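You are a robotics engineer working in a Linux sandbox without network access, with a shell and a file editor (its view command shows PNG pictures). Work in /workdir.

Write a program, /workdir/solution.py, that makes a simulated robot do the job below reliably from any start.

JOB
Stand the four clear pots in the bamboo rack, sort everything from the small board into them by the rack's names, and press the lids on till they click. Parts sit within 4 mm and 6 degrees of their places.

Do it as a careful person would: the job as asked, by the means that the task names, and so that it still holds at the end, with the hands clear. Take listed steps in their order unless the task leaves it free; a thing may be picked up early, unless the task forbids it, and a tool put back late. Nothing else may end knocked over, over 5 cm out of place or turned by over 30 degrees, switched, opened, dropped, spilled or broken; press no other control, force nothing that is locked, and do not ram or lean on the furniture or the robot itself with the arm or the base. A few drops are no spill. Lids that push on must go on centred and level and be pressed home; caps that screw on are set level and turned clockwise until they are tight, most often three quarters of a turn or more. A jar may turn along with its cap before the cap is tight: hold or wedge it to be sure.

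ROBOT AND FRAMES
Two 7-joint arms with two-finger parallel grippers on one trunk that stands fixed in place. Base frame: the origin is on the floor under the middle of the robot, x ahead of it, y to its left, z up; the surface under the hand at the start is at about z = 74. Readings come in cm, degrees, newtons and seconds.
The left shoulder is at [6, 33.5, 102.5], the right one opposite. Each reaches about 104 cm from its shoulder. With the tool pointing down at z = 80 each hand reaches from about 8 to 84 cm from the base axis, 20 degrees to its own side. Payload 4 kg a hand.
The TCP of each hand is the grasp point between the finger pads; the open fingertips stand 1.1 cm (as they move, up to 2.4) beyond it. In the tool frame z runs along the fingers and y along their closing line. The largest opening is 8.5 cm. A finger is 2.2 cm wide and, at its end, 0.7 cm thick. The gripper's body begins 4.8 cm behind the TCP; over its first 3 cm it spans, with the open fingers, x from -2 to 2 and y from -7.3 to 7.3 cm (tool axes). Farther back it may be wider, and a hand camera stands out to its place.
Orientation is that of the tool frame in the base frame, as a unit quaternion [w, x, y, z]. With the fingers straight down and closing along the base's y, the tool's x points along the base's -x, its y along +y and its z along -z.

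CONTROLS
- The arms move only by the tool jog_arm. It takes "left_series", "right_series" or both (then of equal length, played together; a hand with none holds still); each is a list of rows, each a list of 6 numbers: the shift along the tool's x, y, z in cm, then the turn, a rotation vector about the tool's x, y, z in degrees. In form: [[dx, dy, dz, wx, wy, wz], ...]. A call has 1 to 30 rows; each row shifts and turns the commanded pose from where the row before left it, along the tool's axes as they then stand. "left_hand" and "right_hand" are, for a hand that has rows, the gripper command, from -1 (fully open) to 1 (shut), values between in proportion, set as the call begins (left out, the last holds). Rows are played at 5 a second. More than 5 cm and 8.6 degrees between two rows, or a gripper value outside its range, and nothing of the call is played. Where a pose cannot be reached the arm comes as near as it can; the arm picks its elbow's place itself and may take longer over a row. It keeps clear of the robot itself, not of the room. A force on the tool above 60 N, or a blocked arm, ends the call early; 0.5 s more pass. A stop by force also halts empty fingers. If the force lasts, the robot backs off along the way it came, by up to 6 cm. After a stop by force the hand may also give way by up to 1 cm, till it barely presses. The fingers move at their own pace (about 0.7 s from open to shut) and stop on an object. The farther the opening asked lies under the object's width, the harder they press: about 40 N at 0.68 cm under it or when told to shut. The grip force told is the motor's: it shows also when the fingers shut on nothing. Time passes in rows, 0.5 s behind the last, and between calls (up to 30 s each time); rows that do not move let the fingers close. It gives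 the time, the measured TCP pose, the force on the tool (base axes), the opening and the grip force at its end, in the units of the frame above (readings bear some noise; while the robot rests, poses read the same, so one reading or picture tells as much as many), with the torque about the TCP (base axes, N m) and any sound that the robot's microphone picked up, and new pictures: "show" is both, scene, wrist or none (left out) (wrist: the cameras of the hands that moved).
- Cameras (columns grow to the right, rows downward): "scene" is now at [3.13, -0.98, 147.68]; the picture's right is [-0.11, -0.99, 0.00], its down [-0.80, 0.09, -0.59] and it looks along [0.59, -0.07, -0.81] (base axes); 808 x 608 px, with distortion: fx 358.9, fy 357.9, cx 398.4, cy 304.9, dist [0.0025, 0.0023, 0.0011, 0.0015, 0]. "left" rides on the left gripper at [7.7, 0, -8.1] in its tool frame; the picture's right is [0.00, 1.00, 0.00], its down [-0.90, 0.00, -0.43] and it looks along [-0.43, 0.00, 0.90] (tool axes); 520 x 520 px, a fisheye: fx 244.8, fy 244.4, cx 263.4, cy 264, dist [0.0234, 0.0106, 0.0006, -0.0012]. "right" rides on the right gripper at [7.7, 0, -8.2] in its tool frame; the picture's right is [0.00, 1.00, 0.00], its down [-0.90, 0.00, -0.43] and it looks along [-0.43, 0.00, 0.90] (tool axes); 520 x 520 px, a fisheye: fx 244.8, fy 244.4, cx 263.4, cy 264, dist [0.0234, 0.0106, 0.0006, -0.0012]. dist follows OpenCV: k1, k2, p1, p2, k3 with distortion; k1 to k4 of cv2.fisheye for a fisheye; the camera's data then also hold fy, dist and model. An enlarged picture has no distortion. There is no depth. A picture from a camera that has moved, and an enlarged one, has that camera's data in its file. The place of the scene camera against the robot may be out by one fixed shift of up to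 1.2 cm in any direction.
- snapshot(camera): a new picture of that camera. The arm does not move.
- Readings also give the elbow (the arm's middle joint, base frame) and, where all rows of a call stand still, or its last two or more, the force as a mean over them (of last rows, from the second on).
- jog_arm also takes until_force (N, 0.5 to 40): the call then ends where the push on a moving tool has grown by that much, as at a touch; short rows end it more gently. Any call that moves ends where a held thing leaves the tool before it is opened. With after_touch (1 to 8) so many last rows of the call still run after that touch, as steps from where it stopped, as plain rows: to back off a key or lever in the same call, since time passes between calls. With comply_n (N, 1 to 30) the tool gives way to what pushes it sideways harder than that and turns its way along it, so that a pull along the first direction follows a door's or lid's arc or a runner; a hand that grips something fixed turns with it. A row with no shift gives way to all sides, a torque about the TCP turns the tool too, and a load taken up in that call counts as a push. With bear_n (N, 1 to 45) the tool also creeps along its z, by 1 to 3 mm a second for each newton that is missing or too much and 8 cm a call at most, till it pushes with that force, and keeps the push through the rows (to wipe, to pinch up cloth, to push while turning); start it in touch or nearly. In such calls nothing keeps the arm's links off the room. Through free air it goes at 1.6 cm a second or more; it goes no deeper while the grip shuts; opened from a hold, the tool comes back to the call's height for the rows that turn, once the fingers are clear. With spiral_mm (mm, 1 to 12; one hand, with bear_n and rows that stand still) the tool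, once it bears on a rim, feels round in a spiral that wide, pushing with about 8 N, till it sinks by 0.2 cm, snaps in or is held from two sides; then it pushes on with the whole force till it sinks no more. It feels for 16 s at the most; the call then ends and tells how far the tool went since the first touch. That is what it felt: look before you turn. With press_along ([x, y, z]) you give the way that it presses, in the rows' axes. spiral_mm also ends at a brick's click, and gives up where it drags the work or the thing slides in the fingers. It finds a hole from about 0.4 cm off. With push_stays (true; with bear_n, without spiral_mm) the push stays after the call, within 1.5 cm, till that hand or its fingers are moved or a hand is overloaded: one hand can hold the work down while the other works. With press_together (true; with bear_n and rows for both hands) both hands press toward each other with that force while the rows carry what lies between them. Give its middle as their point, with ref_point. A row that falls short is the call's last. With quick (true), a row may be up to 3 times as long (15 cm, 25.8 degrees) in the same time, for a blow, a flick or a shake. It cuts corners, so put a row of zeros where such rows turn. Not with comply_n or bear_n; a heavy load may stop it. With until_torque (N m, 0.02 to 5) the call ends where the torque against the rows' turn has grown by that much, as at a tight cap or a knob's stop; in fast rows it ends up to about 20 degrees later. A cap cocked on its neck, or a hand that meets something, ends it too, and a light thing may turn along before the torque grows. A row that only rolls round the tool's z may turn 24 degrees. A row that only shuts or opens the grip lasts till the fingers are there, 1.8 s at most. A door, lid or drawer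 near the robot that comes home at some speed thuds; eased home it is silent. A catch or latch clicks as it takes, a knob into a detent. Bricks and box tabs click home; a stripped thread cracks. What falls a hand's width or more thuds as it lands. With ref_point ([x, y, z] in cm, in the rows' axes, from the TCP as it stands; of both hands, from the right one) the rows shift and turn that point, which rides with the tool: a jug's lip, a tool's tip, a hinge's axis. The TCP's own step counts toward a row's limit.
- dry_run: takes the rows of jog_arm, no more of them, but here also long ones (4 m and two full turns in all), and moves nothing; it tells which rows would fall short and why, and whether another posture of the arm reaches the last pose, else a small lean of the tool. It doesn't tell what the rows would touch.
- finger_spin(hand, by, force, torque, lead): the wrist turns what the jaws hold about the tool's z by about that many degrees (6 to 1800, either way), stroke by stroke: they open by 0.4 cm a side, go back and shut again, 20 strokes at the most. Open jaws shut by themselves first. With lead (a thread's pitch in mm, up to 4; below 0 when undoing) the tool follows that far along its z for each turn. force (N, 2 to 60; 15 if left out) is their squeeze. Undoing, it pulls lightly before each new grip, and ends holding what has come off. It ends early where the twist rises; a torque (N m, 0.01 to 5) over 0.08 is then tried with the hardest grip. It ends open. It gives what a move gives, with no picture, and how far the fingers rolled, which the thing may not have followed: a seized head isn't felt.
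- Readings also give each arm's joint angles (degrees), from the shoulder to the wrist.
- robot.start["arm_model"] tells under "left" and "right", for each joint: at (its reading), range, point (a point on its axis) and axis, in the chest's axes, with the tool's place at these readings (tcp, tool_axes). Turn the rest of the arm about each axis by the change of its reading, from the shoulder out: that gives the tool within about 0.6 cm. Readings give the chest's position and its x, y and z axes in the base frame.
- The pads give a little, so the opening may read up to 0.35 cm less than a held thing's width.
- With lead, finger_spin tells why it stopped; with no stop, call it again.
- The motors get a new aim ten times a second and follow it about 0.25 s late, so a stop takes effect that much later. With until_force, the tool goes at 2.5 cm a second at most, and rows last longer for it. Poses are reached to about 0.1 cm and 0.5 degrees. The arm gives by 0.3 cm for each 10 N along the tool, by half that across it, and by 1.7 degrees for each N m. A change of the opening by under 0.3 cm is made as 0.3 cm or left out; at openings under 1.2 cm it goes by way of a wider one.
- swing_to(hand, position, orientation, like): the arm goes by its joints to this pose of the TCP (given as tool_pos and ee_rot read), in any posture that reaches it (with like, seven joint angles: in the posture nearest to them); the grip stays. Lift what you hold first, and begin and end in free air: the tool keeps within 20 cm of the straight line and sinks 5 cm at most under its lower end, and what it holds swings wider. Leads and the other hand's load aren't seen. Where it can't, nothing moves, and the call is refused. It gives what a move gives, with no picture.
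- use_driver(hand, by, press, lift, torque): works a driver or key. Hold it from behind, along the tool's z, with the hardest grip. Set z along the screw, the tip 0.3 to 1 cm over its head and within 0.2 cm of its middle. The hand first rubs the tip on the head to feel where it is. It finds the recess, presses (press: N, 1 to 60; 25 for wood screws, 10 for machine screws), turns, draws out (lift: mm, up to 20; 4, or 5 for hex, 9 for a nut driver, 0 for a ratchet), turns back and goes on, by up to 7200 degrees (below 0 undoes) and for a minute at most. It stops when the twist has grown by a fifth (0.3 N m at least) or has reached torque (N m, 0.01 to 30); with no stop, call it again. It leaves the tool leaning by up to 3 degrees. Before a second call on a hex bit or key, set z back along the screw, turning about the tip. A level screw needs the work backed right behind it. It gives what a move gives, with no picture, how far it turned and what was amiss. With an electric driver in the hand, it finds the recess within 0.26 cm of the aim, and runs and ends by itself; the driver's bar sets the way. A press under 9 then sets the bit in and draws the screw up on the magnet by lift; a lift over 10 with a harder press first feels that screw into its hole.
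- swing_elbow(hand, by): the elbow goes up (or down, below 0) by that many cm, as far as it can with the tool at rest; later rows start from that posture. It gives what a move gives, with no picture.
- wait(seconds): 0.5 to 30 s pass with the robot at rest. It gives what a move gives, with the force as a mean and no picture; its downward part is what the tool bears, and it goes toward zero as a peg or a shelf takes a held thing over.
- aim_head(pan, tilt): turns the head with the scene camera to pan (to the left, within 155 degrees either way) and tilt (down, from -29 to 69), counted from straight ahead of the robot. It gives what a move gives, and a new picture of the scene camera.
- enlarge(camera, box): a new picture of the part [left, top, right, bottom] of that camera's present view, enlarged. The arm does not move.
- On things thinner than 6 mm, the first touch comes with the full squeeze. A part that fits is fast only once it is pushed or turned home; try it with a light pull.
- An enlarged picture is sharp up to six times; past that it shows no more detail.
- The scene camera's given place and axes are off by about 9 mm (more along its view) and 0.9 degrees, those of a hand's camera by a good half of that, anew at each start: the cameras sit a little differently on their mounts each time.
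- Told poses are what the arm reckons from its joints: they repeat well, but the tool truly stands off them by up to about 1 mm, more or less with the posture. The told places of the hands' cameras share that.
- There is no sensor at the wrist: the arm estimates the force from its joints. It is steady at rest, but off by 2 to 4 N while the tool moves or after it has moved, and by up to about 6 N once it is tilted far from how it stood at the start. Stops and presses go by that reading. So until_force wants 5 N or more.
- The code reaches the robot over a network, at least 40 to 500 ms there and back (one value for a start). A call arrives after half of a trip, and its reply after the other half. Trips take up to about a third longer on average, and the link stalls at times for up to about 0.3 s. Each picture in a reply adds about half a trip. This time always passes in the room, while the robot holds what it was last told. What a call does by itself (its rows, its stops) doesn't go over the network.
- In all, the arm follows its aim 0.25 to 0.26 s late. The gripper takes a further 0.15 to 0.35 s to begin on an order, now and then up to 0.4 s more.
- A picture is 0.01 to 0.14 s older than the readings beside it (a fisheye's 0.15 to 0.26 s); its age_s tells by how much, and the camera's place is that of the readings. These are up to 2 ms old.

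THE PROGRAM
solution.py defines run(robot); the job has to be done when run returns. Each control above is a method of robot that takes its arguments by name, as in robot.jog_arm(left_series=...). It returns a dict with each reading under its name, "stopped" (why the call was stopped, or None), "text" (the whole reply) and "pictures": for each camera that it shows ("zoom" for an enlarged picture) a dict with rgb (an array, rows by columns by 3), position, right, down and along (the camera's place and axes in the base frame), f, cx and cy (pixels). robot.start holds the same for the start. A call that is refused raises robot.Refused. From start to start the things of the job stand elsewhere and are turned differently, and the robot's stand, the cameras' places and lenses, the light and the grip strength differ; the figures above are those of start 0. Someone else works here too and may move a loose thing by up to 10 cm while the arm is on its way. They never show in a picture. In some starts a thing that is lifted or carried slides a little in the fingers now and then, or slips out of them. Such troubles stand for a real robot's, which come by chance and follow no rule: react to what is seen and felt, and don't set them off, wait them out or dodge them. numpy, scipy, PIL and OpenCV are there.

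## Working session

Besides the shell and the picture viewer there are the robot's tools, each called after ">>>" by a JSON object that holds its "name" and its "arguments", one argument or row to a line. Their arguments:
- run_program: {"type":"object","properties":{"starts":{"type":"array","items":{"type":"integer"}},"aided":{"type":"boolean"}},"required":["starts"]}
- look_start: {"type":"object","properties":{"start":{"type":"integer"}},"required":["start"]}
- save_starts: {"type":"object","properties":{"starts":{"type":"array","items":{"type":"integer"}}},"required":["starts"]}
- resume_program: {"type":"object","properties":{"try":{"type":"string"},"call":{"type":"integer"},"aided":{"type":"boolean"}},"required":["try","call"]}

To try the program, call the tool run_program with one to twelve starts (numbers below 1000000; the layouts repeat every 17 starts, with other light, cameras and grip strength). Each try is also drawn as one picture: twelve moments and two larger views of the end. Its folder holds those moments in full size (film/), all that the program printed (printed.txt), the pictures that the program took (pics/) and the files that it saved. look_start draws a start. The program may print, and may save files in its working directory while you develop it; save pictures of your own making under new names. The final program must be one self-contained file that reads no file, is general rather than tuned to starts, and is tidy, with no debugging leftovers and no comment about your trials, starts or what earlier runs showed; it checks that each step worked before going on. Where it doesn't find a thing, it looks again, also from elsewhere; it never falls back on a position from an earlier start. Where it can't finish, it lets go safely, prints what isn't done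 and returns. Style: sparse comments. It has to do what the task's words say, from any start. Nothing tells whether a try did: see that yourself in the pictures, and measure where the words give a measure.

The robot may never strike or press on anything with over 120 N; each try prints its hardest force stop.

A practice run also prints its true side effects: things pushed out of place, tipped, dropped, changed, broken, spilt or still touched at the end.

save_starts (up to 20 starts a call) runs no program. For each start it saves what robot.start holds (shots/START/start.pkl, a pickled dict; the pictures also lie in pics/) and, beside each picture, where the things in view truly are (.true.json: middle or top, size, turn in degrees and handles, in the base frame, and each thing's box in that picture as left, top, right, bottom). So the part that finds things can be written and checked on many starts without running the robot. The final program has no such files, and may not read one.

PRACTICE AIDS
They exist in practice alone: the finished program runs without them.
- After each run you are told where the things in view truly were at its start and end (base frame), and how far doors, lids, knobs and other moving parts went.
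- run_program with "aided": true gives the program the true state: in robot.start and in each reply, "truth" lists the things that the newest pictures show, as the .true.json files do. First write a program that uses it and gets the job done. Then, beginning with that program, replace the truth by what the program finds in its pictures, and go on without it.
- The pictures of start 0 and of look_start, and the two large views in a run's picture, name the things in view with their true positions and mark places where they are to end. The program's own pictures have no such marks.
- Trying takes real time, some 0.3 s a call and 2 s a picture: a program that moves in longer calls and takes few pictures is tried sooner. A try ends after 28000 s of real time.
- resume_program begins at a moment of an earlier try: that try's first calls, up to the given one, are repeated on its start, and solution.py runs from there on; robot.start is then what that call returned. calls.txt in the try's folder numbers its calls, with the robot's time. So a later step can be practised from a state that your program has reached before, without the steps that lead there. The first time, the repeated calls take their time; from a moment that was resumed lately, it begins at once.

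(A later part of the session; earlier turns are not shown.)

```bash
cd /workdir/dev; cat parts/50_world.py parts/75_eyes.py
```

```text
# ---------------------------------------------------------------- what is where

def box_distance(points, middle, half):
    excess = np.abs(points - middle) - half
    return norm(np.maximum(excess, 0), axis=-1) + np.minimum(excess.max(axis=-1), 0)


def distance_to(kind, local):
    """Signed distance from points in a thing's own frame to its surface."""
    x, y, z = np.moveaxis(local, -1, 0)
    profile = np.stack([np.hypot(x, y), z], axis=-1)
    if kind == "pot":
        radius = RIM_RADIUS + np.clip(z / RIM_HEIGHT, -1, 0) * (RIM_RADIUS - FOOT_RADIUS)
        return np.hypot(profile[..., 0] - radius, np.maximum(z, 0)) - RIM_THICKNESS / 2
    if kind == "lid":
        return np.minimum(box_distance(profile, 0, (LID_RADIUS, LID_THICKNESS)),
                          box_distance(profile, 0, (KNOB_RADIUS, KNOB_TOP)))
    if kind == "board":
        return box_distance(local, (0, 0, -BOARD_HEIGHT), (*BOARD_HALF, BOARD_HEIGHT))
    if kind == "rack":
        from_well = np.hypot(np.abs(x[..., None] - WELL_ALONG).min(axis=-1), y - WELL_BACK)
        hollow = np.minimum(WELL_RADIUS - from_well, z + RACK_HEIGHT - WELL_FLOOR - POT_FLOOR)
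        return np.maximum(box_distance(local, (0, 0, -RACK_HEIGHT), (*RACK_HALF, RACK_HEIGHT)), hollow)
    if kind == "sheet":
        c, s, _ = heading(SHEET_LEAN)
        faces = np.maximum(z * s - y * c, (y - SHEET_DEPTH) * c + z * s)
        beyond = np.stack([np.abs(x) - SHEET_HALF, faces, z - SHEET_HEIGHT])
        return norm(np.maximum(beyond, 0), axis=0) + np.minimum(beyond.max(axis=0), 0) - WIDE_BERTH
    rounding = min(HALF_SIZE[kind])
    return box_distance(local, 0, np.subtract(HALF_SIZE[kind], rounding)) - rounding


def spheres_of(kind):
    """Rows of x, y, z, radius that stand for a carried thing."""
    if kind == "pot":
        rings = [(RIM_RADIUS - 0.2, -0.2), (FOOT_RADIUS - 0.2, 0.4 - RIM_HEIGHT), (FOOT_RADIUS / 2, 0.4 - RIM_HEIGHT)]
        return np.vstack([np.c_[radius * ring(16) + z * UP, np.full(16, 0.4)] for radius, z in rings])
    if kind == "lid":
        return np.vstack([np.c_[radius * ring(16), np.full(16, PLUG_DEPTH)] for radius in (2, LID_RADIUS - PLUG_DEPTH)])
    length, width, radius = HALF_SIZE[kind]
    return np.unique([(x * (length - radius), y * (width - radius), 0, radius)
                      for x in (-1, -0.5, 0, 0.5, 1) for y in (-1, 1)], axis=0)


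def hull_of(kind):
    """Points round what a carried thing hides from a camera; a clear pot hides nothing."""
    if kind == "lid":
        return np.vstack([(LID_RADIUS + 0.15) * ring(36) + z * UP for z in (0, LID_THICKNESS)])
    return 1.1 * np.array(list(product((1, -1), repeat=3))) * HALF_SIZE.get(kind, 0)


def height_of(kind):
    """How far a thing's origin lies above what it stands on."""
    return {"pot": RIM_HEIGHT, "lid": PLUG_DEPTH}.get(kind) or HALF_SIZE[kind][2]


class World:
    def __init__(self):
        self.table, self.area = TABLE_GUESS, WORK_AREA
        self.rack = self.board = None
        self.sheets, self.things = [], []

    def all(self, *kinds):
        return [thing for thing in self.things if thing.kind in kinds]

    def lacks(self, kind):
        return len(self.all(kind)) < EXPECTED[kind]

    def is_new(self, thing):
        return not any(near(thing, other) for other in self.things)

    def seat(self, well, kind="pot"):
        """Where a pot's rim stands in this well, or a lid on that pot."""
        height = RIMS + RIM_THICKNESS / 2 * (kind == "lid")
        return at_height(self.rack.pose @ [WELL_ALONG[well], WELL_BACK, 0], self.table + height)

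    def well_at(self, p, within):
        return next((well for well in WELLS if flat_distance(p, self.seat(well)) < within), None)

    def well_of(self, thing):
        """The well that a pot stands in, or whose pot holds a piece or bears a lid."""
        if thing.kind in WANTED:
            return None if self.piled(thing) else self.well_at(thing.p, FOOT_RADIUS)
        upright = thing.pose.tilt < 5 and abs(thing.p[2] - self.seat(0, thing.kind)[2]) < 0.6
        return self.well_at(thing.p, 0.6) if upright else None

    def piled(self, piece):
        """Whether an onion lies on others in a pot, too high for the lid."""
        top = piece.p[2] + height_of(piece.kind)
        in_pot = self.well_at(piece.p, FOOT_RADIUS) is not None
        return piece.kind == "onion" and in_pot and top > self.seat(0, "lid")[2] - PLUG_DEPTH / 2

    def behind_pot(self, view, piece):
        wells = [self.well_at(view.onto(piece.p, self.table + z), RIM_RADIUS + 0.5) for z in (RACK_HEIGHT, RIM_HEIGHT)]
        return any(self.at(well, "pot") for well in wells)

    def at(self, well, *kinds):
        return [thing for thing in self.all(*kinds) if well is not None and self.well_of(thing) == well]

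    def levels(self):
        return [self.table + z for z in (WELL_FLOOR + POT_FLOOR, RACK_HEIGHT, BOARD_HEIGHT, 0)]

    def ground(self, p):
        floor, rack, board, table = self.levels()
        if self.well_at(p, WELL_RADIUS) is not None:
            return floor
        for thing, half, level in (self.rack, RACK_HALF, rack), (self.board, BOARD_HALF, board):
            if thing and box(*half)(*(thing.pose.inverse() @ p)[:2]):
                return level
        return table

    def bears(self, level, p, reach):
        return max(self.ground(p + reach * way) for way in ring(12)) == level

    def rest(self, view, piece):
        """Slide a piece along its line of sight till it lies on something; seen close by, on the nearest level."""
        length, _, height = HALF_SIZE[piece.kind]
        if self.piled(piece):
            return piece
        doubt = 0.5 if view.fisheye else 0
        levels = [level for level in self.levels() if self.bears(level, view.onto(piece.p, level + height), doubt)]
        if view.fisheye:
            levels.sort(key=lambda level: abs(level + height - piece.p[2]))
        level = next(iter(levels), self.table)
        p = view.onto(piece.p, level + height)
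        ends = [self.ground(p + side * (length - 0.8) * piece.pose.R[:, 0]) for side in (1, -1)]
        if level == self.table and piece.kind != "onion" and max(ends) > level:
            p = view.onto(p, (level + max(ends)) / 2 + height)
        piece.pose = Pose(p, piece.pose.R)
        return piece

    def filled_rack(self):
        """The rack with what shows uppermost at each well."""
        parts = []
        for well, along in enumerate(WELL_ALONG):
            top = self.at(well, "lid") or self.at(well, "pot")
            parts.append(Thing(top[0].kind, Pose(self.rack.pose.inverse() @ top[0].p)) if top
                         else Thing("well", Pose(np.array([along, WELL_BACK, -WELL_BEVEL]))))
        return replace(self.rack, parts=tuple(parts))

    def move_rack(self, pose):
        for thing in self.things:
            if self.well_at(thing.p, FOOT_RADIUS) is not None:
                thing.pose = pose @ self.rack.pose.inverse() @ thing.pose
        self.rack = Thing("rack", pose)

    def gaps(self, spheres, without=()):
        """The least gap to the wall and to each thing nearby, for each set of spheres."""
        points, radii = spheres[..., :3], spheres[..., 3]
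        gaps = [(points[..., 1] - self.area[1][0] - WIDE_BERTH - radii).min(axis=-1)]
        low = points[..., :2][points[..., 2] - radii < self.table + 12]
        for thing in [self.rack, self.board, *self.sheets, *self.things]:
            if thing is None or thing in without:
                continue
            if thing.kind in ("rack", "board", "sheet") or (np.abs(low - thing.p[:2]).max(axis=1) < 11).any():
                give = 0.5 if thing.kind in WANTED and self.well_of(thing) is not None else 0
                gaps.append((distance_to(thing.kind, thing.pose.inverse() @ points) - radii).min(axis=-1) + give)
        return np.stack(gaps, axis=-1)

    def crowding(self, spheres, without=()):
        """A cost for passing close to things; infinite for touching one."""
        gaps = self.gaps(spheres, without)
        clear = (gaps.min(axis=-1) > 0.1) & ((spheres[..., 2] - spheres[..., 3]).min(axis=-1) > self.table + 0.1)
        return np.where(clear, 2 * np.sum(np.maximum(1 - gaps / 0.7, 0) ** 2, axis=-1), np.inf)


# ---------------------------------------------------------------- looking

class Eyes:
    """Keeps the world up to date from pictures."""

    def __init__(self, link, world):
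        self.link, self.world = link, world
        self.mounts = {name: Mount() for name in ("scene", *HANDS)}
        self.dismissed = []

    def overview(self, pan):
        picture = self.link("aim_head", pan=pan, tilt=50)["pictures"]["scene"]
        whole, tiles = View(picture, Mount(), self.world.table), []
        for ys in (12, 54), (-26, 16), (-64, -22):
            corners = whole.project(list(product(WORK_AREA[0], ys, [self.world.table])))
            box = np.clip([corners.min(axis=0), corners.max(axis=0)], 0, whole.rgb.shape[1::-1])
            tiles.append(self.link("enlarge", camera="scene", box=box.astype(int).ravel().tolist())["pictures"]["zoom"])
        return View(stitch(tiles), self.mounts["scene"], self.world.table)

    def look(self, arm):
        picture = self.link("snapshot", camera=arm.hand)["pictures"][arm.hand]
        view = View(picture, self.mounts[arm.hand], self.world.table, arm.pose)
        view.hide_gripper(arm.width)
        return view

    def seek_rack(self):
        world = self.world
        for pan in 0, -15, 15:
            view = self.overview(pan)
            rack = find_rack(view, find_table(view, world.table), world.table, world.rack)
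            if rack:
                world.move_rack(rack)
                world.move_rack(fit(view, world.filled_rack(), sliding(0.2, 0.5)).pose)
                return view
        raise Setback("the rack is not in sight")

    def survey(self):
        world, view = self.world, self.seek_rack()
        world.area = area = find_table(view, world.table)
        world.board = find_board(view, area, world.table) or world.board
        world.sheets = world.sheets or find_sheets(view, ((world.rack.p[0] + 3, 100), (area[1][0], 85)), world.table)
        found = self.sight(view, area, EXPECTED)
        self.take_stock([thing for thing in found if not (thing.kind in WANTED and world.behind_pot(view, thing))])
        return view

    def dismiss(self, thing):
        self.world.things.remove(thing)
        self.dismissed.append(thing)

    def doubts(self, thing):
        return sum(near(thing, other) for other in self.dismissed)

    def take_stock(self, found):
        """What is at the wells is known from close by. Older or doubtful sightings count only while a kind is short."""
        world, earlier = self.world, self.world.things
        world.things = [thing for thing in earlier if world.well_at(thing.p, FOOT_RADIUS) is not None]
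        trusted, doubtful = ([thing for thing in found if self.doubts(thing) == count] for count in (0, 1))
        for thing in trusted + earlier + doubtful:
            if world.is_new(thing) and (thing in trusted or world.lacks(thing.kind)):
                world.things.append(thing)

    def sight(self, view, area, kinds, level=None):
        """The things of these kinds that a view shows in an area; pieces are sought near the level."""
        world, found = self.world, []
        for sheet in world.sheets:
            view.blank(sheet.pose @ [(x, z * np.tan(np.radians(SHEET_LEAN)), z)
                                     for x in (-SHEET_HALF, SHEET_HALF) for z in (1.5, SHEET_HEIGHT)])
        for kind, finder in ("pot", find_pots), ("lid", find_lids):
            if kind in kinds:
                found += [self.settle(view, thing) for thing in finder(view, area, world.table)]
        if any(kind in WANTED for kind in kinds):
            pieces = find_pieces(view, area, level or world.table + BOARD_HEIGHT / 2, world.things)
            found += [world.rest(view, piece) for piece in pieces]
        return [thing for thing in found if thing.kind in kinds and thing.p[0] > world.area[0][0] - 1]

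    def settle(self, view, thing):
        """Stand a pot or lid on the level below it, unless it lies askew."""
        world, free = self.world, fit_freely(view, thing, 0.2, 0.02, 2)
        levels = [world.seat(0, thing.kind)[2], *np.add(world.levels()[1:], height_of(thing.kind))]
        for level, ground in zip(levels, world.levels()):
            p = view.onto(free.pose.p, level)
            if world.bears(ground, p, 3.4):
                seen = fit_freely(view, Thing(thing.kind, Pose(p)), 0.3, 0.015, 0)
                if seen.support > 0.8 * free.support and norm(seen.pose.p - p) < 0.4 + 0.04 * norm(view.pose.p - p):
                    return Thing(thing.kind, Pose(view.onto(seen.pose.p, level)))
        return Thing(thing.kind, free.pose)

    def check_rack(self, view):
        seen = fit(view, self.world.filled_rack(), sliding(0.3, 0.6))
        if seen.support < SURE["rack"] * min(1, 4 * seen.shown):
            self.seek_rack()
            raise Setback("the rack is not where it was seen")
        self.world.move_rack(seen.pose)

    def locate(self, view, thing):
        """Update a thing from a close view, also if it has been moved; one that isn't there is forgotten."""
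        world = self.world
        guesses = [] if thing.kind in WANTED else [thing.pose]
        found = [self.settle(view, seen) for seen in confirmed(view, thing.kind, guesses)]
        found = found or self.sight(view, around(thing.p, 14), [thing.kind], thing.p[2] - height_of(thing.kind))
        found = [seen for seen in found if near(seen, thing) or world.is_new(seen)]
        if not found:
            self.dismiss(thing)
            raise Setback(f"the {thing.kind} is not where it was seen")
        thing.pose = min(found, key=lambda seen: flat_distance(seen.p, thing.p)).pose

    def check_grip(self, view, load):
        """Measure how a pot or lid hangs in the fingers."""
        pads = view.tool @ Pose(1.2 * UP)
        slack = (0.5, 0.1, 0.4, 3, 4, 2) if load.thing.kind == "pot" else (0.4, 0.08, 0.3, 0.7, 3, 0)
        parts = (Thing("foot", Pose(-RIM_HEIGHT * UP)),) if load.thing.kind == "pot" else ()
        seen = fit(view, Thing(load.thing.kind, view.tool @ load.grip, parts), slack, pads)
        if seen.support < 0.4:
            raise Setback(f"the {load.thing.kind} cannot be made out in the fingers")
        load.grip = view.tool.inverse() @ seen.pose

    def find_seat(self, view, well, load):
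        """Where the load has to go, measured in the picture that shows them both."""
        world = self.world
        view.blank(view.tool @ load.grip @ hull_of(load.thing.kind))
        self.check_rack(view)
        seat = world.seat(well, load.thing.kind)
        for pot in world.at(well, "pot"):
            seen = fit(view, pot, sliding(0.15))
            seat = at_height(seen.pose.p if seen.support > 0.4 and seen.shown > 0.35 else pot.p, seat[2])
        return seat

    def inspect(self, view, well):
        """Note what shows in a pot, and return its kinds. What was put there and is hidden now stays noted."""
        world = self.world
        sighted = self.sight(view, around(world.seat(well), 7), WANTED, world.levels()[0])
        seen, noted = ([piece for piece in pieces if world.well_at(piece.p, FOOT_RADIUS) == well]
                       for pieces in (sighted, world.all(*WANTED)))
        for piece in seen:
            same = [other for other in noted if other.kind == piece.kind]
            if same:
                other = min(same, key=lambda other: flat_distance(other.p, piece.p))
                noted.remove(other)
                world.things.remove(other)
            if same or world.lacks(piece.kind):
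                world.things.append(piece)
        return [piece.kind for piece in seen]
```

```bash
cd /workdir/dev; cat parts/80_job.py
```

```text
# ---------------------------------------------------------------- the job

class Job:
    def __init__(self, robot):
        self.link, self.world = Link(robot), World()
        self.arms = [Arm(self.link, hand) for hand in HANDS]
        self.eyes, self.planner = Eyes(self.link, self.world), Planner(self.world, self.arms)
        self.wells, self.closed, self.failures = {}, set(), Counter()

    def run(self):
        if not any(attempt(self.prepare) for _ in range(TRIES)):
            return
        stage = "pot"
        for _ in range(MOST_STEPS):
            task = next((task for task in self.undone() if self.ready(*task) and self.failures[task] < TRIES), None)
            if stage != stage_of(task):
                stage = stage_of(task)
                attempt(self.survey)
            elif not task:
                return
            elif not attempt(self.do, *task):
                self.failures[task] += 1
                self.recover()
        attempt(self.park)

    def undone(self):
        """What is left, in order, as pairs of kind and well."""
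        world = self.world
        return ([("pot", well) for well in WELLS if not world.at(well, "pot")]
                + [(kind, self.wells[kind]) for kind, count in WANTED.items() if self.wells[kind] not in self.closed
                   and len(world.at(self.wells[kind], kind)) < max(count, len(world.all(kind)))]
                + [("lid", well) for well in WELLS if well not in self.closed])

    def ready(self, kind, well):
        strays = [piece for piece in self.world.at(well, *WANTED) if self.wells[piece.kind] != well]
        first = next(task for task in self.undone() if task[1] == well)
        return first == (kind, well) and not (kind == "lid" and strays)

    def report(self):
        if not self.wells:
            return ["everything"]
        names = {well: name for name, well in self.wells.items()}
        return [f"sorting the {kind}" if kind in WANTED else f"the {kind} for {names[well]}"
                for kind, well in self.undone()]

    # ------------------------------------------------------------ getting about

    def prepare(self):
        for arm in self.arms:
            arm.swing(Pose(np.array(WAY_HOME[arm.hand], float), arm.home.R))
            arm.go([arm.home])
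        self.learn_cameras(self.eyes.survey())
        self.world.things, self.world.sheets = [], []
        self.wells = read_labels(self.eyes.survey(), self.world.rack)

    def learn_cameras(self, overview):
        """Look at the pots and the rack from several sides, to find how each camera sits on its mount."""
        world, views = self.world, [overview]
        stances = (22, 19, 40, 0, 0), (11, 16, 95, 15, 0), (2, 19, 185, 0, 0), (-4, 18, 120, 0, 20)
        for arm, (across, height, yaw, roll, pitch) in product(self.arms, stances):
            p = [world.rack.p[0] - 14, world.rack.p[1] / 2 + arm.side * across, world.table + height]
            with suppress(Setback):
                self.travel(arm, Pose(np.array(p), hand_turn(arm.side * yaw, arm.side * roll, pitch)))
                views.append(self.eyes.look(arm))
        self.park()
        world.table += calibrate(views, [world.filled_rack(), *world.all("pot")], self.eyes.mounts)

    def travel(self, arm, goal, opening=None, then=()):
        self.park(but=arm)
        stops, _ = self.planner.route(arm, arm.state, goal, max(opening or 0, arm.width), then=then)
        if not stops:
            raise Setback(f"there is no clear way for the {arm.hand} hand")
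        arm.go(stops, opening)

    def park(self, but=None):
        for arm in self.arms:
            if arm is not but and arm.miss(arm.home) > 2:
                stops, _ = self.planner.route(arm, arm.state, arm.home, arm.width)
                arm.go(stops or [arm.pose.shifted(-HOVER * arm.pose.axis), arm.home])
                if np.abs(arm.state[1] - HOME[arm.hand][2]).max() > 12:
                    arm.swing(arm.home)

    def survey(self):
        self.park()
        self.eyes.survey()

    def peer(self, spot):
        arm, pose = self.planner.lookout(spot)
        self.travel(arm, pose)
        return self.eyes.look(arm)

    def search(self, kind):
        """Look for a missing thing with the hand cameras: in the open pots, then all over the table."""
        world = self.world
        pots = [well for well in WELLS if kind in WANTED and world.at(well, "pot") and not world.at(well, "lid")]
        elsewhere = [(None, spot) for spot in product((44, 70), (36, 12, -12, -36))]
        for well, spot in [(well, world.seat(well)) for well in pots] + elsewhere:
            with suppress(Setback):
                view = self.peer(spot)
                if well is None:
                    found = self.eyes.sight(view, around(spot, 18), [kind])
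                    world.things += [thing for thing in found if world.is_new(thing)][:1]
                else:
                    self.eyes.inspect(view, well)
            if not world.lacks(kind):
                return
        raise Setback(f"no further {kind} is in sight")

    def recover(self):
        for arm in self.arms:
            for step in self.put_aside, self.put_down:
                if arm.load:
                    attempt(step, arm)
            if arm.miss(arm.home) > 2:
                attempt(self.withdraw, arm, max(arm.width, arm.asked))
        attempt(self.survey)

    # ------------------------------------------------------------ steps

    def do(self, kind, well):
        thing = self.thing_for(kind, well)
        if not thing:
            return self.search(kind)
        spots = self.planner.spots_in(well, kind)
        plan = self.planner.choose(thing, spots)
        if not plan or plan[1].cost > 4:
            halfway = self.planner.resting_spots(thing)
            relay = self.planner.choose(thing, halfway)
            if not plan or relay and relay[1].cost < plan[1].cost - 3:
                self.failures[kind, well] += 0.5
                return self.put_aside(self.take(thing, halfway, relay))
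        arm = self.take(thing, spots, plan)
        place = {"pot": self.stand_pot, "lid": self.press_lid}.get(kind, self.sort_piece)
        if not any(arm.load and attempt(place, arm, well) for _ in range(3)):
            raise Setback(f"the {kind} has to be tried afresh")
        self.failures[kind, well] /= 2

    def thing_for(self, kind, well):
        world = self.world
        wells = [task[1] for task in self.undone() if task[0] == kind]
        loose = [thing for thing in world.all(kind) if world.well_of(thing) != well] if kind in WANTED else \
                [thing for thing in world.all(kind) if world.well_of(thing) in (None, *wells)]
        nearest = min(loose, key=lambda thing: flat_distance(thing.p, world.seat(well)), default=None)
        if kind in WANTED or not nearest or flat_distance(nearest.p, world.seat(well)) < 2 * LID_RADIUS:
            return nearest
        costs = [[flat_distance(thing.p, world.seat(other)) ** 2 - 1e5 * (other == well) for thing in loose]
                 for other in wells]
        return loose[dict(zip(*optimize.linear_sum_assignment(costs)))[wells.index(well)]]

    def take(self, thing, spots, plan):
        for looks in range(4):
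            if not plan:
                self.eyes.dismiss(thing)
                raise Setback(f"there is no way to take the {thing.kind}")
            arm, grasp = plan
            if looks and arm.miss(grasp.hover) < 3.5:
                arm.go([grasp.hover], grasp.opening)
                break
            self.travel(arm, grasp.hover, grasp.opening, [grasp.pose])
            if looks < 3:
                try:
                    self.eyes.locate(self.eyes.look(arm), thing)
                except Setback:
                    self.planner.tried.append(grasp.pose)
                    raise
                plan = self.planner.choose(thing, spots, [arm])
        self.planner.tried.append(grasp.pose)
        if arm.feel(grasp.pose) > 0.8:
            raise Setback(f"the fingers met something on their way to the {thing.kind}")
        if thing.kind in WANTED:
            arm.squeeze(grasp.width)
        else:
            arm.jog([STILL] * 6, 0)
        if not arm.holds() or not -0.9 < arm.width - grasp.width < 0.6:
            arm.let_go(grasp.opening)
            raise Setback(f"the fingers did not get hold of the {thing.kind}")
        arm.load = Load.of(thing, replace(grasp, pose=arm.pose, width=arm.width))
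        self.world.things.remove(thing)
        return arm

    def carry(self, arm, spots):
        """Bring the load over one of the spots; returns the pose that leaves it there."""
        delivery = self.planner.delivery(arm, arm.state, arm.load, spots)
        if not delivery:
            raise Setback(f"there is no way to carry the {arm.load.thing.kind}")
        placing, stops = delivery
        arm.go(stops[:1])
        arm.go(stops[1:])
        return placing.pose

    def line_up(self, arm, well):
        """Hold a pot or lid level right over its seat; returns the pose that seats it."""
        load, kind = arm.load, arm.load.thing.kind
        bottom = Pose(-height_of(kind) * UP)
        self.carry(arm, self.planner.spots_in(well, kind))
        for _ in range(4):
            view = self.eyes.look(arm)
            self.eyes.check_grip(view, load)
            seat, held = self.eyes.find_seat(view, well, load) + bottom.p, arm.pose @ load.grip @ bottom
            level = held.tilt < (4 if kind == "pot" else 2)
            R = held.R if level and kind == "pot" else align(held.axis, UP) @ held.R
            goal = Pose(seat, R) @ (load.grip @ bottom).inverse()
            arm.go([self.planner.above(load, goal)])
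            if level and flat_distance(held.p, seat) < 0.3:
                return goal
        raise Setback(f"the {kind} does not line up")

    def lower(self, arm, goal, allowed):
        """Go down to the goal; a touch more than `allowed` above it is a setback."""
        if arm.feel(goal.shifted(-0.4 * UP)) > allowed + 0.4:
            arm.go([self.planner.above(arm.load, goal)])
            raise Setback(f"the {arm.load.thing.kind} meets something above its place")

    def release(self, arm):
        """Let go and back off; returns the thing where it was left."""
        thing, opening = arm.load.thing, arm.load.release
        thing.pose = arm.pose @ arm.load.grip
        if thing.kind in WANTED:
            z = self.world.ground(thing.p) + height_of(thing.kind)
            thing.pose = Pose(at_height(thing.p, z), about_z(bearing(thing.pose.R[:, 0])))
        self.world.things.append(thing)
        self.withdraw(arm, opening)
        return thing

    def withdraw(self, arm, opening):
        arm.let_go(opening)
        arm.go([arm.pose.raised_to(min(arm.pose.p[2] + HOVER, self.world.table + 15))])

    def put_aside(self, arm):
        goal = self.carry(arm, self.planner.resting_spots(arm.load.thing))
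        arm.feel(goal.shifted(-0.3 * UP))
        self.release(arm)

    def put_down(self, arm):
        p = (arm.pose @ arm.load.grip).p
        arm.feel(arm.pose.shifted((self.world.ground(p) + height_of(arm.load.thing.kind) - p[2]) * UP))
        self.release(arm)

    def confirm(self, arm, thing, well):
        view = self.eyes.look(arm)
        self.eyes.check_rack(view)
        self.eyes.locate(view, thing)
        if self.world.well_of(thing) != well:
            raise Setback(f"the {thing.kind} does not sit in its place")

    def stand_pot(self, arm, well):
        self.lower(arm, self.line_up(arm, well), 0.7)
        self.confirm(arm, self.release(arm), well)

    def sort_piece(self, arm, well):
        kind = arm.load.thing.kind
        goal, before = self.carry(arm, self.planner.spots_in(well, kind)), self.world.seat(well)
        goal = goal.shifted(self.eyes.find_seat(self.eyes.look(arm), well, arm.load) - before)
        arm.go([self.planner.above(arm.load, goal)])
        self.lower(arm, goal.shifted(0.4 * UP), 2.0)
        self.release(arm)
        if kind not in self.eyes.inspect(self.eyes.look(arm), well):
            if kind not in self.eyes.inspect(self.peer(self.world.seat(well)), well):
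                raise Setback(f"the {kind} does not show in its pot")
        if any(self.world.piled(piece) for piece in self.world.all(kind)):
            raise Setback(f"the {kind} lies too high for the lid")

    def press_lid(self, arm, well):
        held = arm.pose @ arm.load.grip
        self.link.snapped = False
        if norm(held.p - self.world.seat(well, "lid")) > 0.3 or held.tilt > 2:
            self.lower(arm, self.line_up(arm, well), 0.7)
        # The arm gives outward under a push, so the push leans inward to bear straight down.
        down = unit(PRESS_LEAN * unit(at_height(arm.shoulder - arm.pose.p, 0)) - UP)
        for press in {"bear_n": 20}, {"bear_n": 32}, {"bear_n": 45}, {"bear_n": 45, "spiral_mm": 4}:
            if not self.link.snapped:
                arm.jog([STILL] * 10, press_along=(down @ arm.pose.R).tolist(), **press)
        if self.link.snapped:
            self.closed.add(well)
        self.confirm(arm, self.release(arm), well)
        if well not in self.closed:
            raise Setback("the lid did not click")


def stage_of(task):
    return task and ("piece" if task[0] in WANTED else task[0])


def run(robot):
    job = Job(robot)
    job.run()
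    left = job.report()
    print(f"Not done: {', '.join(left)}." if left else "The pots stand in the rack, filled and closed.")
```

```bash
cd /workdir/dev; cat devwrap.py build.sh; cat sumr.py
```

```text
# ======================= development wrapper (not part of the final program)
import pickle, time, traceback, functools
np.set_printoptions(precision=2, suppress=True, linewidth=200)
LOG, NOTES, SNAPS = [], [], []
def note(*a):
    NOTES.append(f'[{len(LOG)}] ' + ' '.join(str(x) for x in a))
def _d(x):
    if isinstance(x, Thing): return f'{x.kind}@{x.p}' + (f'tilt{x.pose.tilt:.0f}' if x.kind in ('pot', 'lid') else f'yaw{bearing(x.pose.R[:, 0]):.0f}')
    if isinstance(x, Pose):
        y, l = yaw_and_lean(x.R); return f'{x.p}y{y:.0f}' + (f'r{l[0]:.0f}p{l[1]:.0f}' if norm(l) > 1 else '')
    if isinstance(x, Option): return f'<c{x.cost:.1f} {_d(x.pose)} o{x.opening:.1f}>'
    if isinstance(x, Arm): return x.hand
    if isinstance(x, Load): return f'load({x.thing.kind} {x.grip.p})'
    if isinstance(x, (list, tuple)): return '(' + ', '.join(_d(y) for y in x) + ')'
    if isinstance(x, np.ndarray): return str(x) if x.size < 8 else '..'
    if isinstance(x, float): return f'{x:.2f}'
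    if isinstance(x, View): return 'view'
    return str(x)
_call = Link.__call__
def _logged(self, control, **k):
    entry = [control, k, None]; LOG.append(entry)
    r = _call(self, control, **k)
    entry[2] = {a: ({c: {x: y for x, y in p.items() if x != 'rgb'} for c, p in b.items()} if a == 'pictures' else b) for a, b in r.items()}
    if r.get('heard'): note('HEARD', r['heard'])
    if r.get('stopped') and 'until_force' not in k: note('STOPPED', r['stopped'][:150])
    if 'out of reach' in r['text']: note('REACH', [l for l in r['text'].split('\n') if 'out of reach' in l][0][:300])
    return r
Link.__call__ = _logged
def _true(link, kind, p):
    for n, k, r in LOG[::-1]:
        if r and r.get('pictures'):
            ts = [t for t in r.get('truth', []) if {'pot': t['name'] == 'prep pot', 'lid': 'pot lid' in t['name'], 'rack': 'rack' in t['name']}.get(kind, kind in t['name'])]
            if not ts: return ''
            t = min(ts, key=lambda t: flat_distance(t['centre'], p))
            return f"err{p[:2] - np.array(t['centre'][:2])} z{t['centre'][2]} t{t['tilt']}"
def _wrap(cls, name, after=None, snap=False):
    f = getattr(cls, name)
    @functools.wraps(f)
    def g(self, *a, **k):
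        if snap:
            w = JOB.world
            SNAPS.append((len(LOG), name, pickle.dumps(dict(table=w.table, area=w.area, mounts={n: (m.error, m.gain) for n, m in JOB.eyes.mounts.items()},
                things=[(t.kind, t.p, t.pose.R) for t in [w.rack, w.board, *w.sheets, *w.things] if t],
                args=[(x.kind, x.p, x.pose.R) if isinstance(x, Thing) else (x.thing.kind, x.grip.p, x.grip.R) if isinstance(x, Load) else x for x in a if not isinstance(x, (View, Arm, list))]))))
        before = _d([x for x in a if not isinstance(x, View)])
        try: out = f(self, *a, **k)
        except Setback as e:
            note(name, before, 'SETBACK', e); raise
        note(name, before, '->', _d(out) if out is not None else '', after(self, out, *a) if after else '')
        return out
    setattr(cls, name, g)
_arm = lambda s, o, *a: f"at {_d(s.pose)} w{s.width:.2f} gf{s.reading('gripper_force'):.0f} F{s.reading('wrist_force')} {'stop' if s.link.readings.get('stopped') else ''}"
_wrap(Arm, 'feel', _arm); _wrap(Arm, 'squeeze', _arm)
_wrap(Planner, 'choose', snap=True); _wrap(Job, 'carry', lambda s, o, arm, *a: _arm(arm, o) + f" j{arm.state[1].round()}")
_wrap(Eyes, 'survey', lambda s, o: f'table {s.world.table:.2f} ' + '; '.join(f'{_d(t)} {_true(s.link, t.kind, t.p)}' for t in [s.world.rack] + s.world.things), True)
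_wrap(Eyes, 'locate', lambda s, o, v, t: f'{_d(t)} {_true(s.link, t.kind, t.p)}', True)
_wrap(Eyes, 'check_grip', lambda s, o, v, l: f"{_d(Thing(l.thing.kind, v.tool @ l.grip))} {_true(s.link, l.thing.kind, (v.tool @ l.grip).p)}", True)
_wrap(Eyes, 'find_seat', lambda s, o, *a: f"rack {_true(s.link, 'rack', s.world.rack.p)} pot {_true(s.link, 'pot', o)}", True)
_wrap(Eyes, 'inspect', lambda s, o, v, w, *a: '; '.join(f'{_d(t)} {_true(s.link, t.kind, t.p)}' for t in s.world.at(w, *WANTED)), True)
_wrap(Job, 'learn_cameras', lambda s, o, *a: {n: m.error for n, m in s.eyes.mounts.items()})
_wrap(Job, 'do'); _wrap(Job, 'stand_pot'); _wrap(Job, 'sort_piece'); _wrap(Job, 'press_lid'); _wrap(Job, 'put_aside'); _wrap(Job, 'put_down'); _wrap(Job, 'search')
FAULTS = {}
def _faults(robot):
    """Planned faults: the n-th long carry of a kind is dropped part way; the rack's noted place is shifted."""
    rnd = np.random.default_rng(int(abs(robot.start['left_tool_pos'][0] * 1e4 + robot.start['right_tool_pos'][2] * 100)) + FAULT_SEED)
    for kind, n in FAULT_KINDS.items(): FAULTS[kind] = [int(rnd.integers(n)), rnd.uniform(0.05, 1.0), rnd]
_carry, _go = Job.carry, Arm.go
def _carry2(self, arm, spots):
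    kind = arm.load.thing.kind; f = FAULTS.get(kind); g = FAULTS.get('rack')
    if g:
        g[0] -= 1
        if g[0] == -1:
            d = heading(g[2].uniform(0, 360)) * g[2].uniform(3, 9); note('FAULT rack shifted', d)
            self.world.move_rack(self.world.rack.pose.shifted(d)); spots = spots + np.r_[d, 0]
    if f:
        f[0] -= 1
        if f[0] == -1:
            placing, stops = self.planner.delivery(arm, arm.state, arm.load, spots)
            poses = arm.between(arm.pose, stops); n = max(1, int(f[1] * len(poses)))
            arm.play(poses[:n]); note('FAULT drop', kind, _d(arm.pose), f'{n}/{len(poses)}')
            arm.link('jog_arm', **{f'{arm.hand}_series': [STILL] * 3, f'{arm.hand}_hand': 1 - 2 * (arm.width + 0.6) / 8.5})
            arm.jog([STILL] * 4, arm.asked)
    return _carry(self, arm, spots)
Job.carry = _carry2
FAULT_SEED, FAULT_KINDS = 0, {}
_init = Job.__init__
def _job(self, robot):
    global JOB; JOB = self; _faults(robot); _init(self, robot)
Job.__init__ = _job
_run = run
def run(robot):
    t0 = time.time()
    try: _run(robot)
    except Exception: print(traceback.format_exc()[-900:])
    finally:
        print(f"calls {len(LOG)} t={JOB.link.readings['t']} real {time.time() - t0:.0f}s cpu {time.process_time():.0f}s")
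        if type(robot).__name__ != 'Replay':
            open('notes.txt', 'w').write('\n'.join(NOTES) + '\n')
            pickle.dump(LOG, open('log.pkl', 'wb')); pickle.dump(SNAPS, open('snaps.pkl', 'wb'))
            pickle.dump({k: v for k, v in robot.start.items() if k != 'pictures'}, open('start.pkl', 'wb'))
#!/bin/bash
cd /workdir/dev
if [ "$1" = final ]; then cat parts/*.py > ../solution.py; else cat parts/*.py devwrap.py > ../solution.py; fi
python -m py_compile ../solution.py && wc -l ../solution.py
from lab import *
import re
for r in runs(*sys.argv[1:]):
    N=open(r.d+'/notes.txt').read().split('\n')
    print('==',r.name,len(r.log),'calls')
    ins=[(n,w) for n,w,e,a in r.each('inspect') if a[0]==0]
    if ins and r.truth(ins[-1][0]):
        n,w=ins[-1]; s=w.seat(0)
        print('  onions',[f'r{flat_distance(u.p,s):.1f}/{bearing(u.p-s):.0f}/z{u.p[2]}' for u in true_things(r.truth(n)) if u.kind=='onion'])
    presses=[]; 
    for n,k,x in r.log:
        if 'bear_n' in k: presses.append(f"{k['bear_n']}{'s' if 'spiral_mm' in k else ''}{'!' if x and x.get('heard') else ''}")
    lid=[re.search(r'-> (\S+)',l).group(1) for i,l in enumerate(N) if ' feel ' in l and i and 'find_seat' in N[i-1] and 'load(lid' in N[i-1]]
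    pot=[re.search(r'-> (\S+)',l).group(1) for i,l in enumerate(N) if ' feel ' in l and i and 'find_seat' in N[i-1] and 'load(pot' in N[i-1]]
    pc=[(re.search(r'-> (\S+)',l) or 'xx')[1] for i,l in enumerate(N) if ' feel ' in l and i and 'find_seat' in N[i-1] and not re.search('load.(pot|lid)',N[i-1])]
    print('  presses',' '.join(presses),'| lid',' '.join(lid),'| pot',' '.join(pot),'| pieces',' '.join(pc))
    for l in N:
        if ('SETBACK' in l and re.search(r'\] (do|stand_pot|sort_piece|press_lid|put_aside|put_down) ',l) and 'afresh' not in l) or 'FAULT' in l or 'REACH' in l or ('HEARD' in l and 'snap' not in l) or ('STOPPED' in l and 'it sank' not in l): print('  ',l[:170])
```

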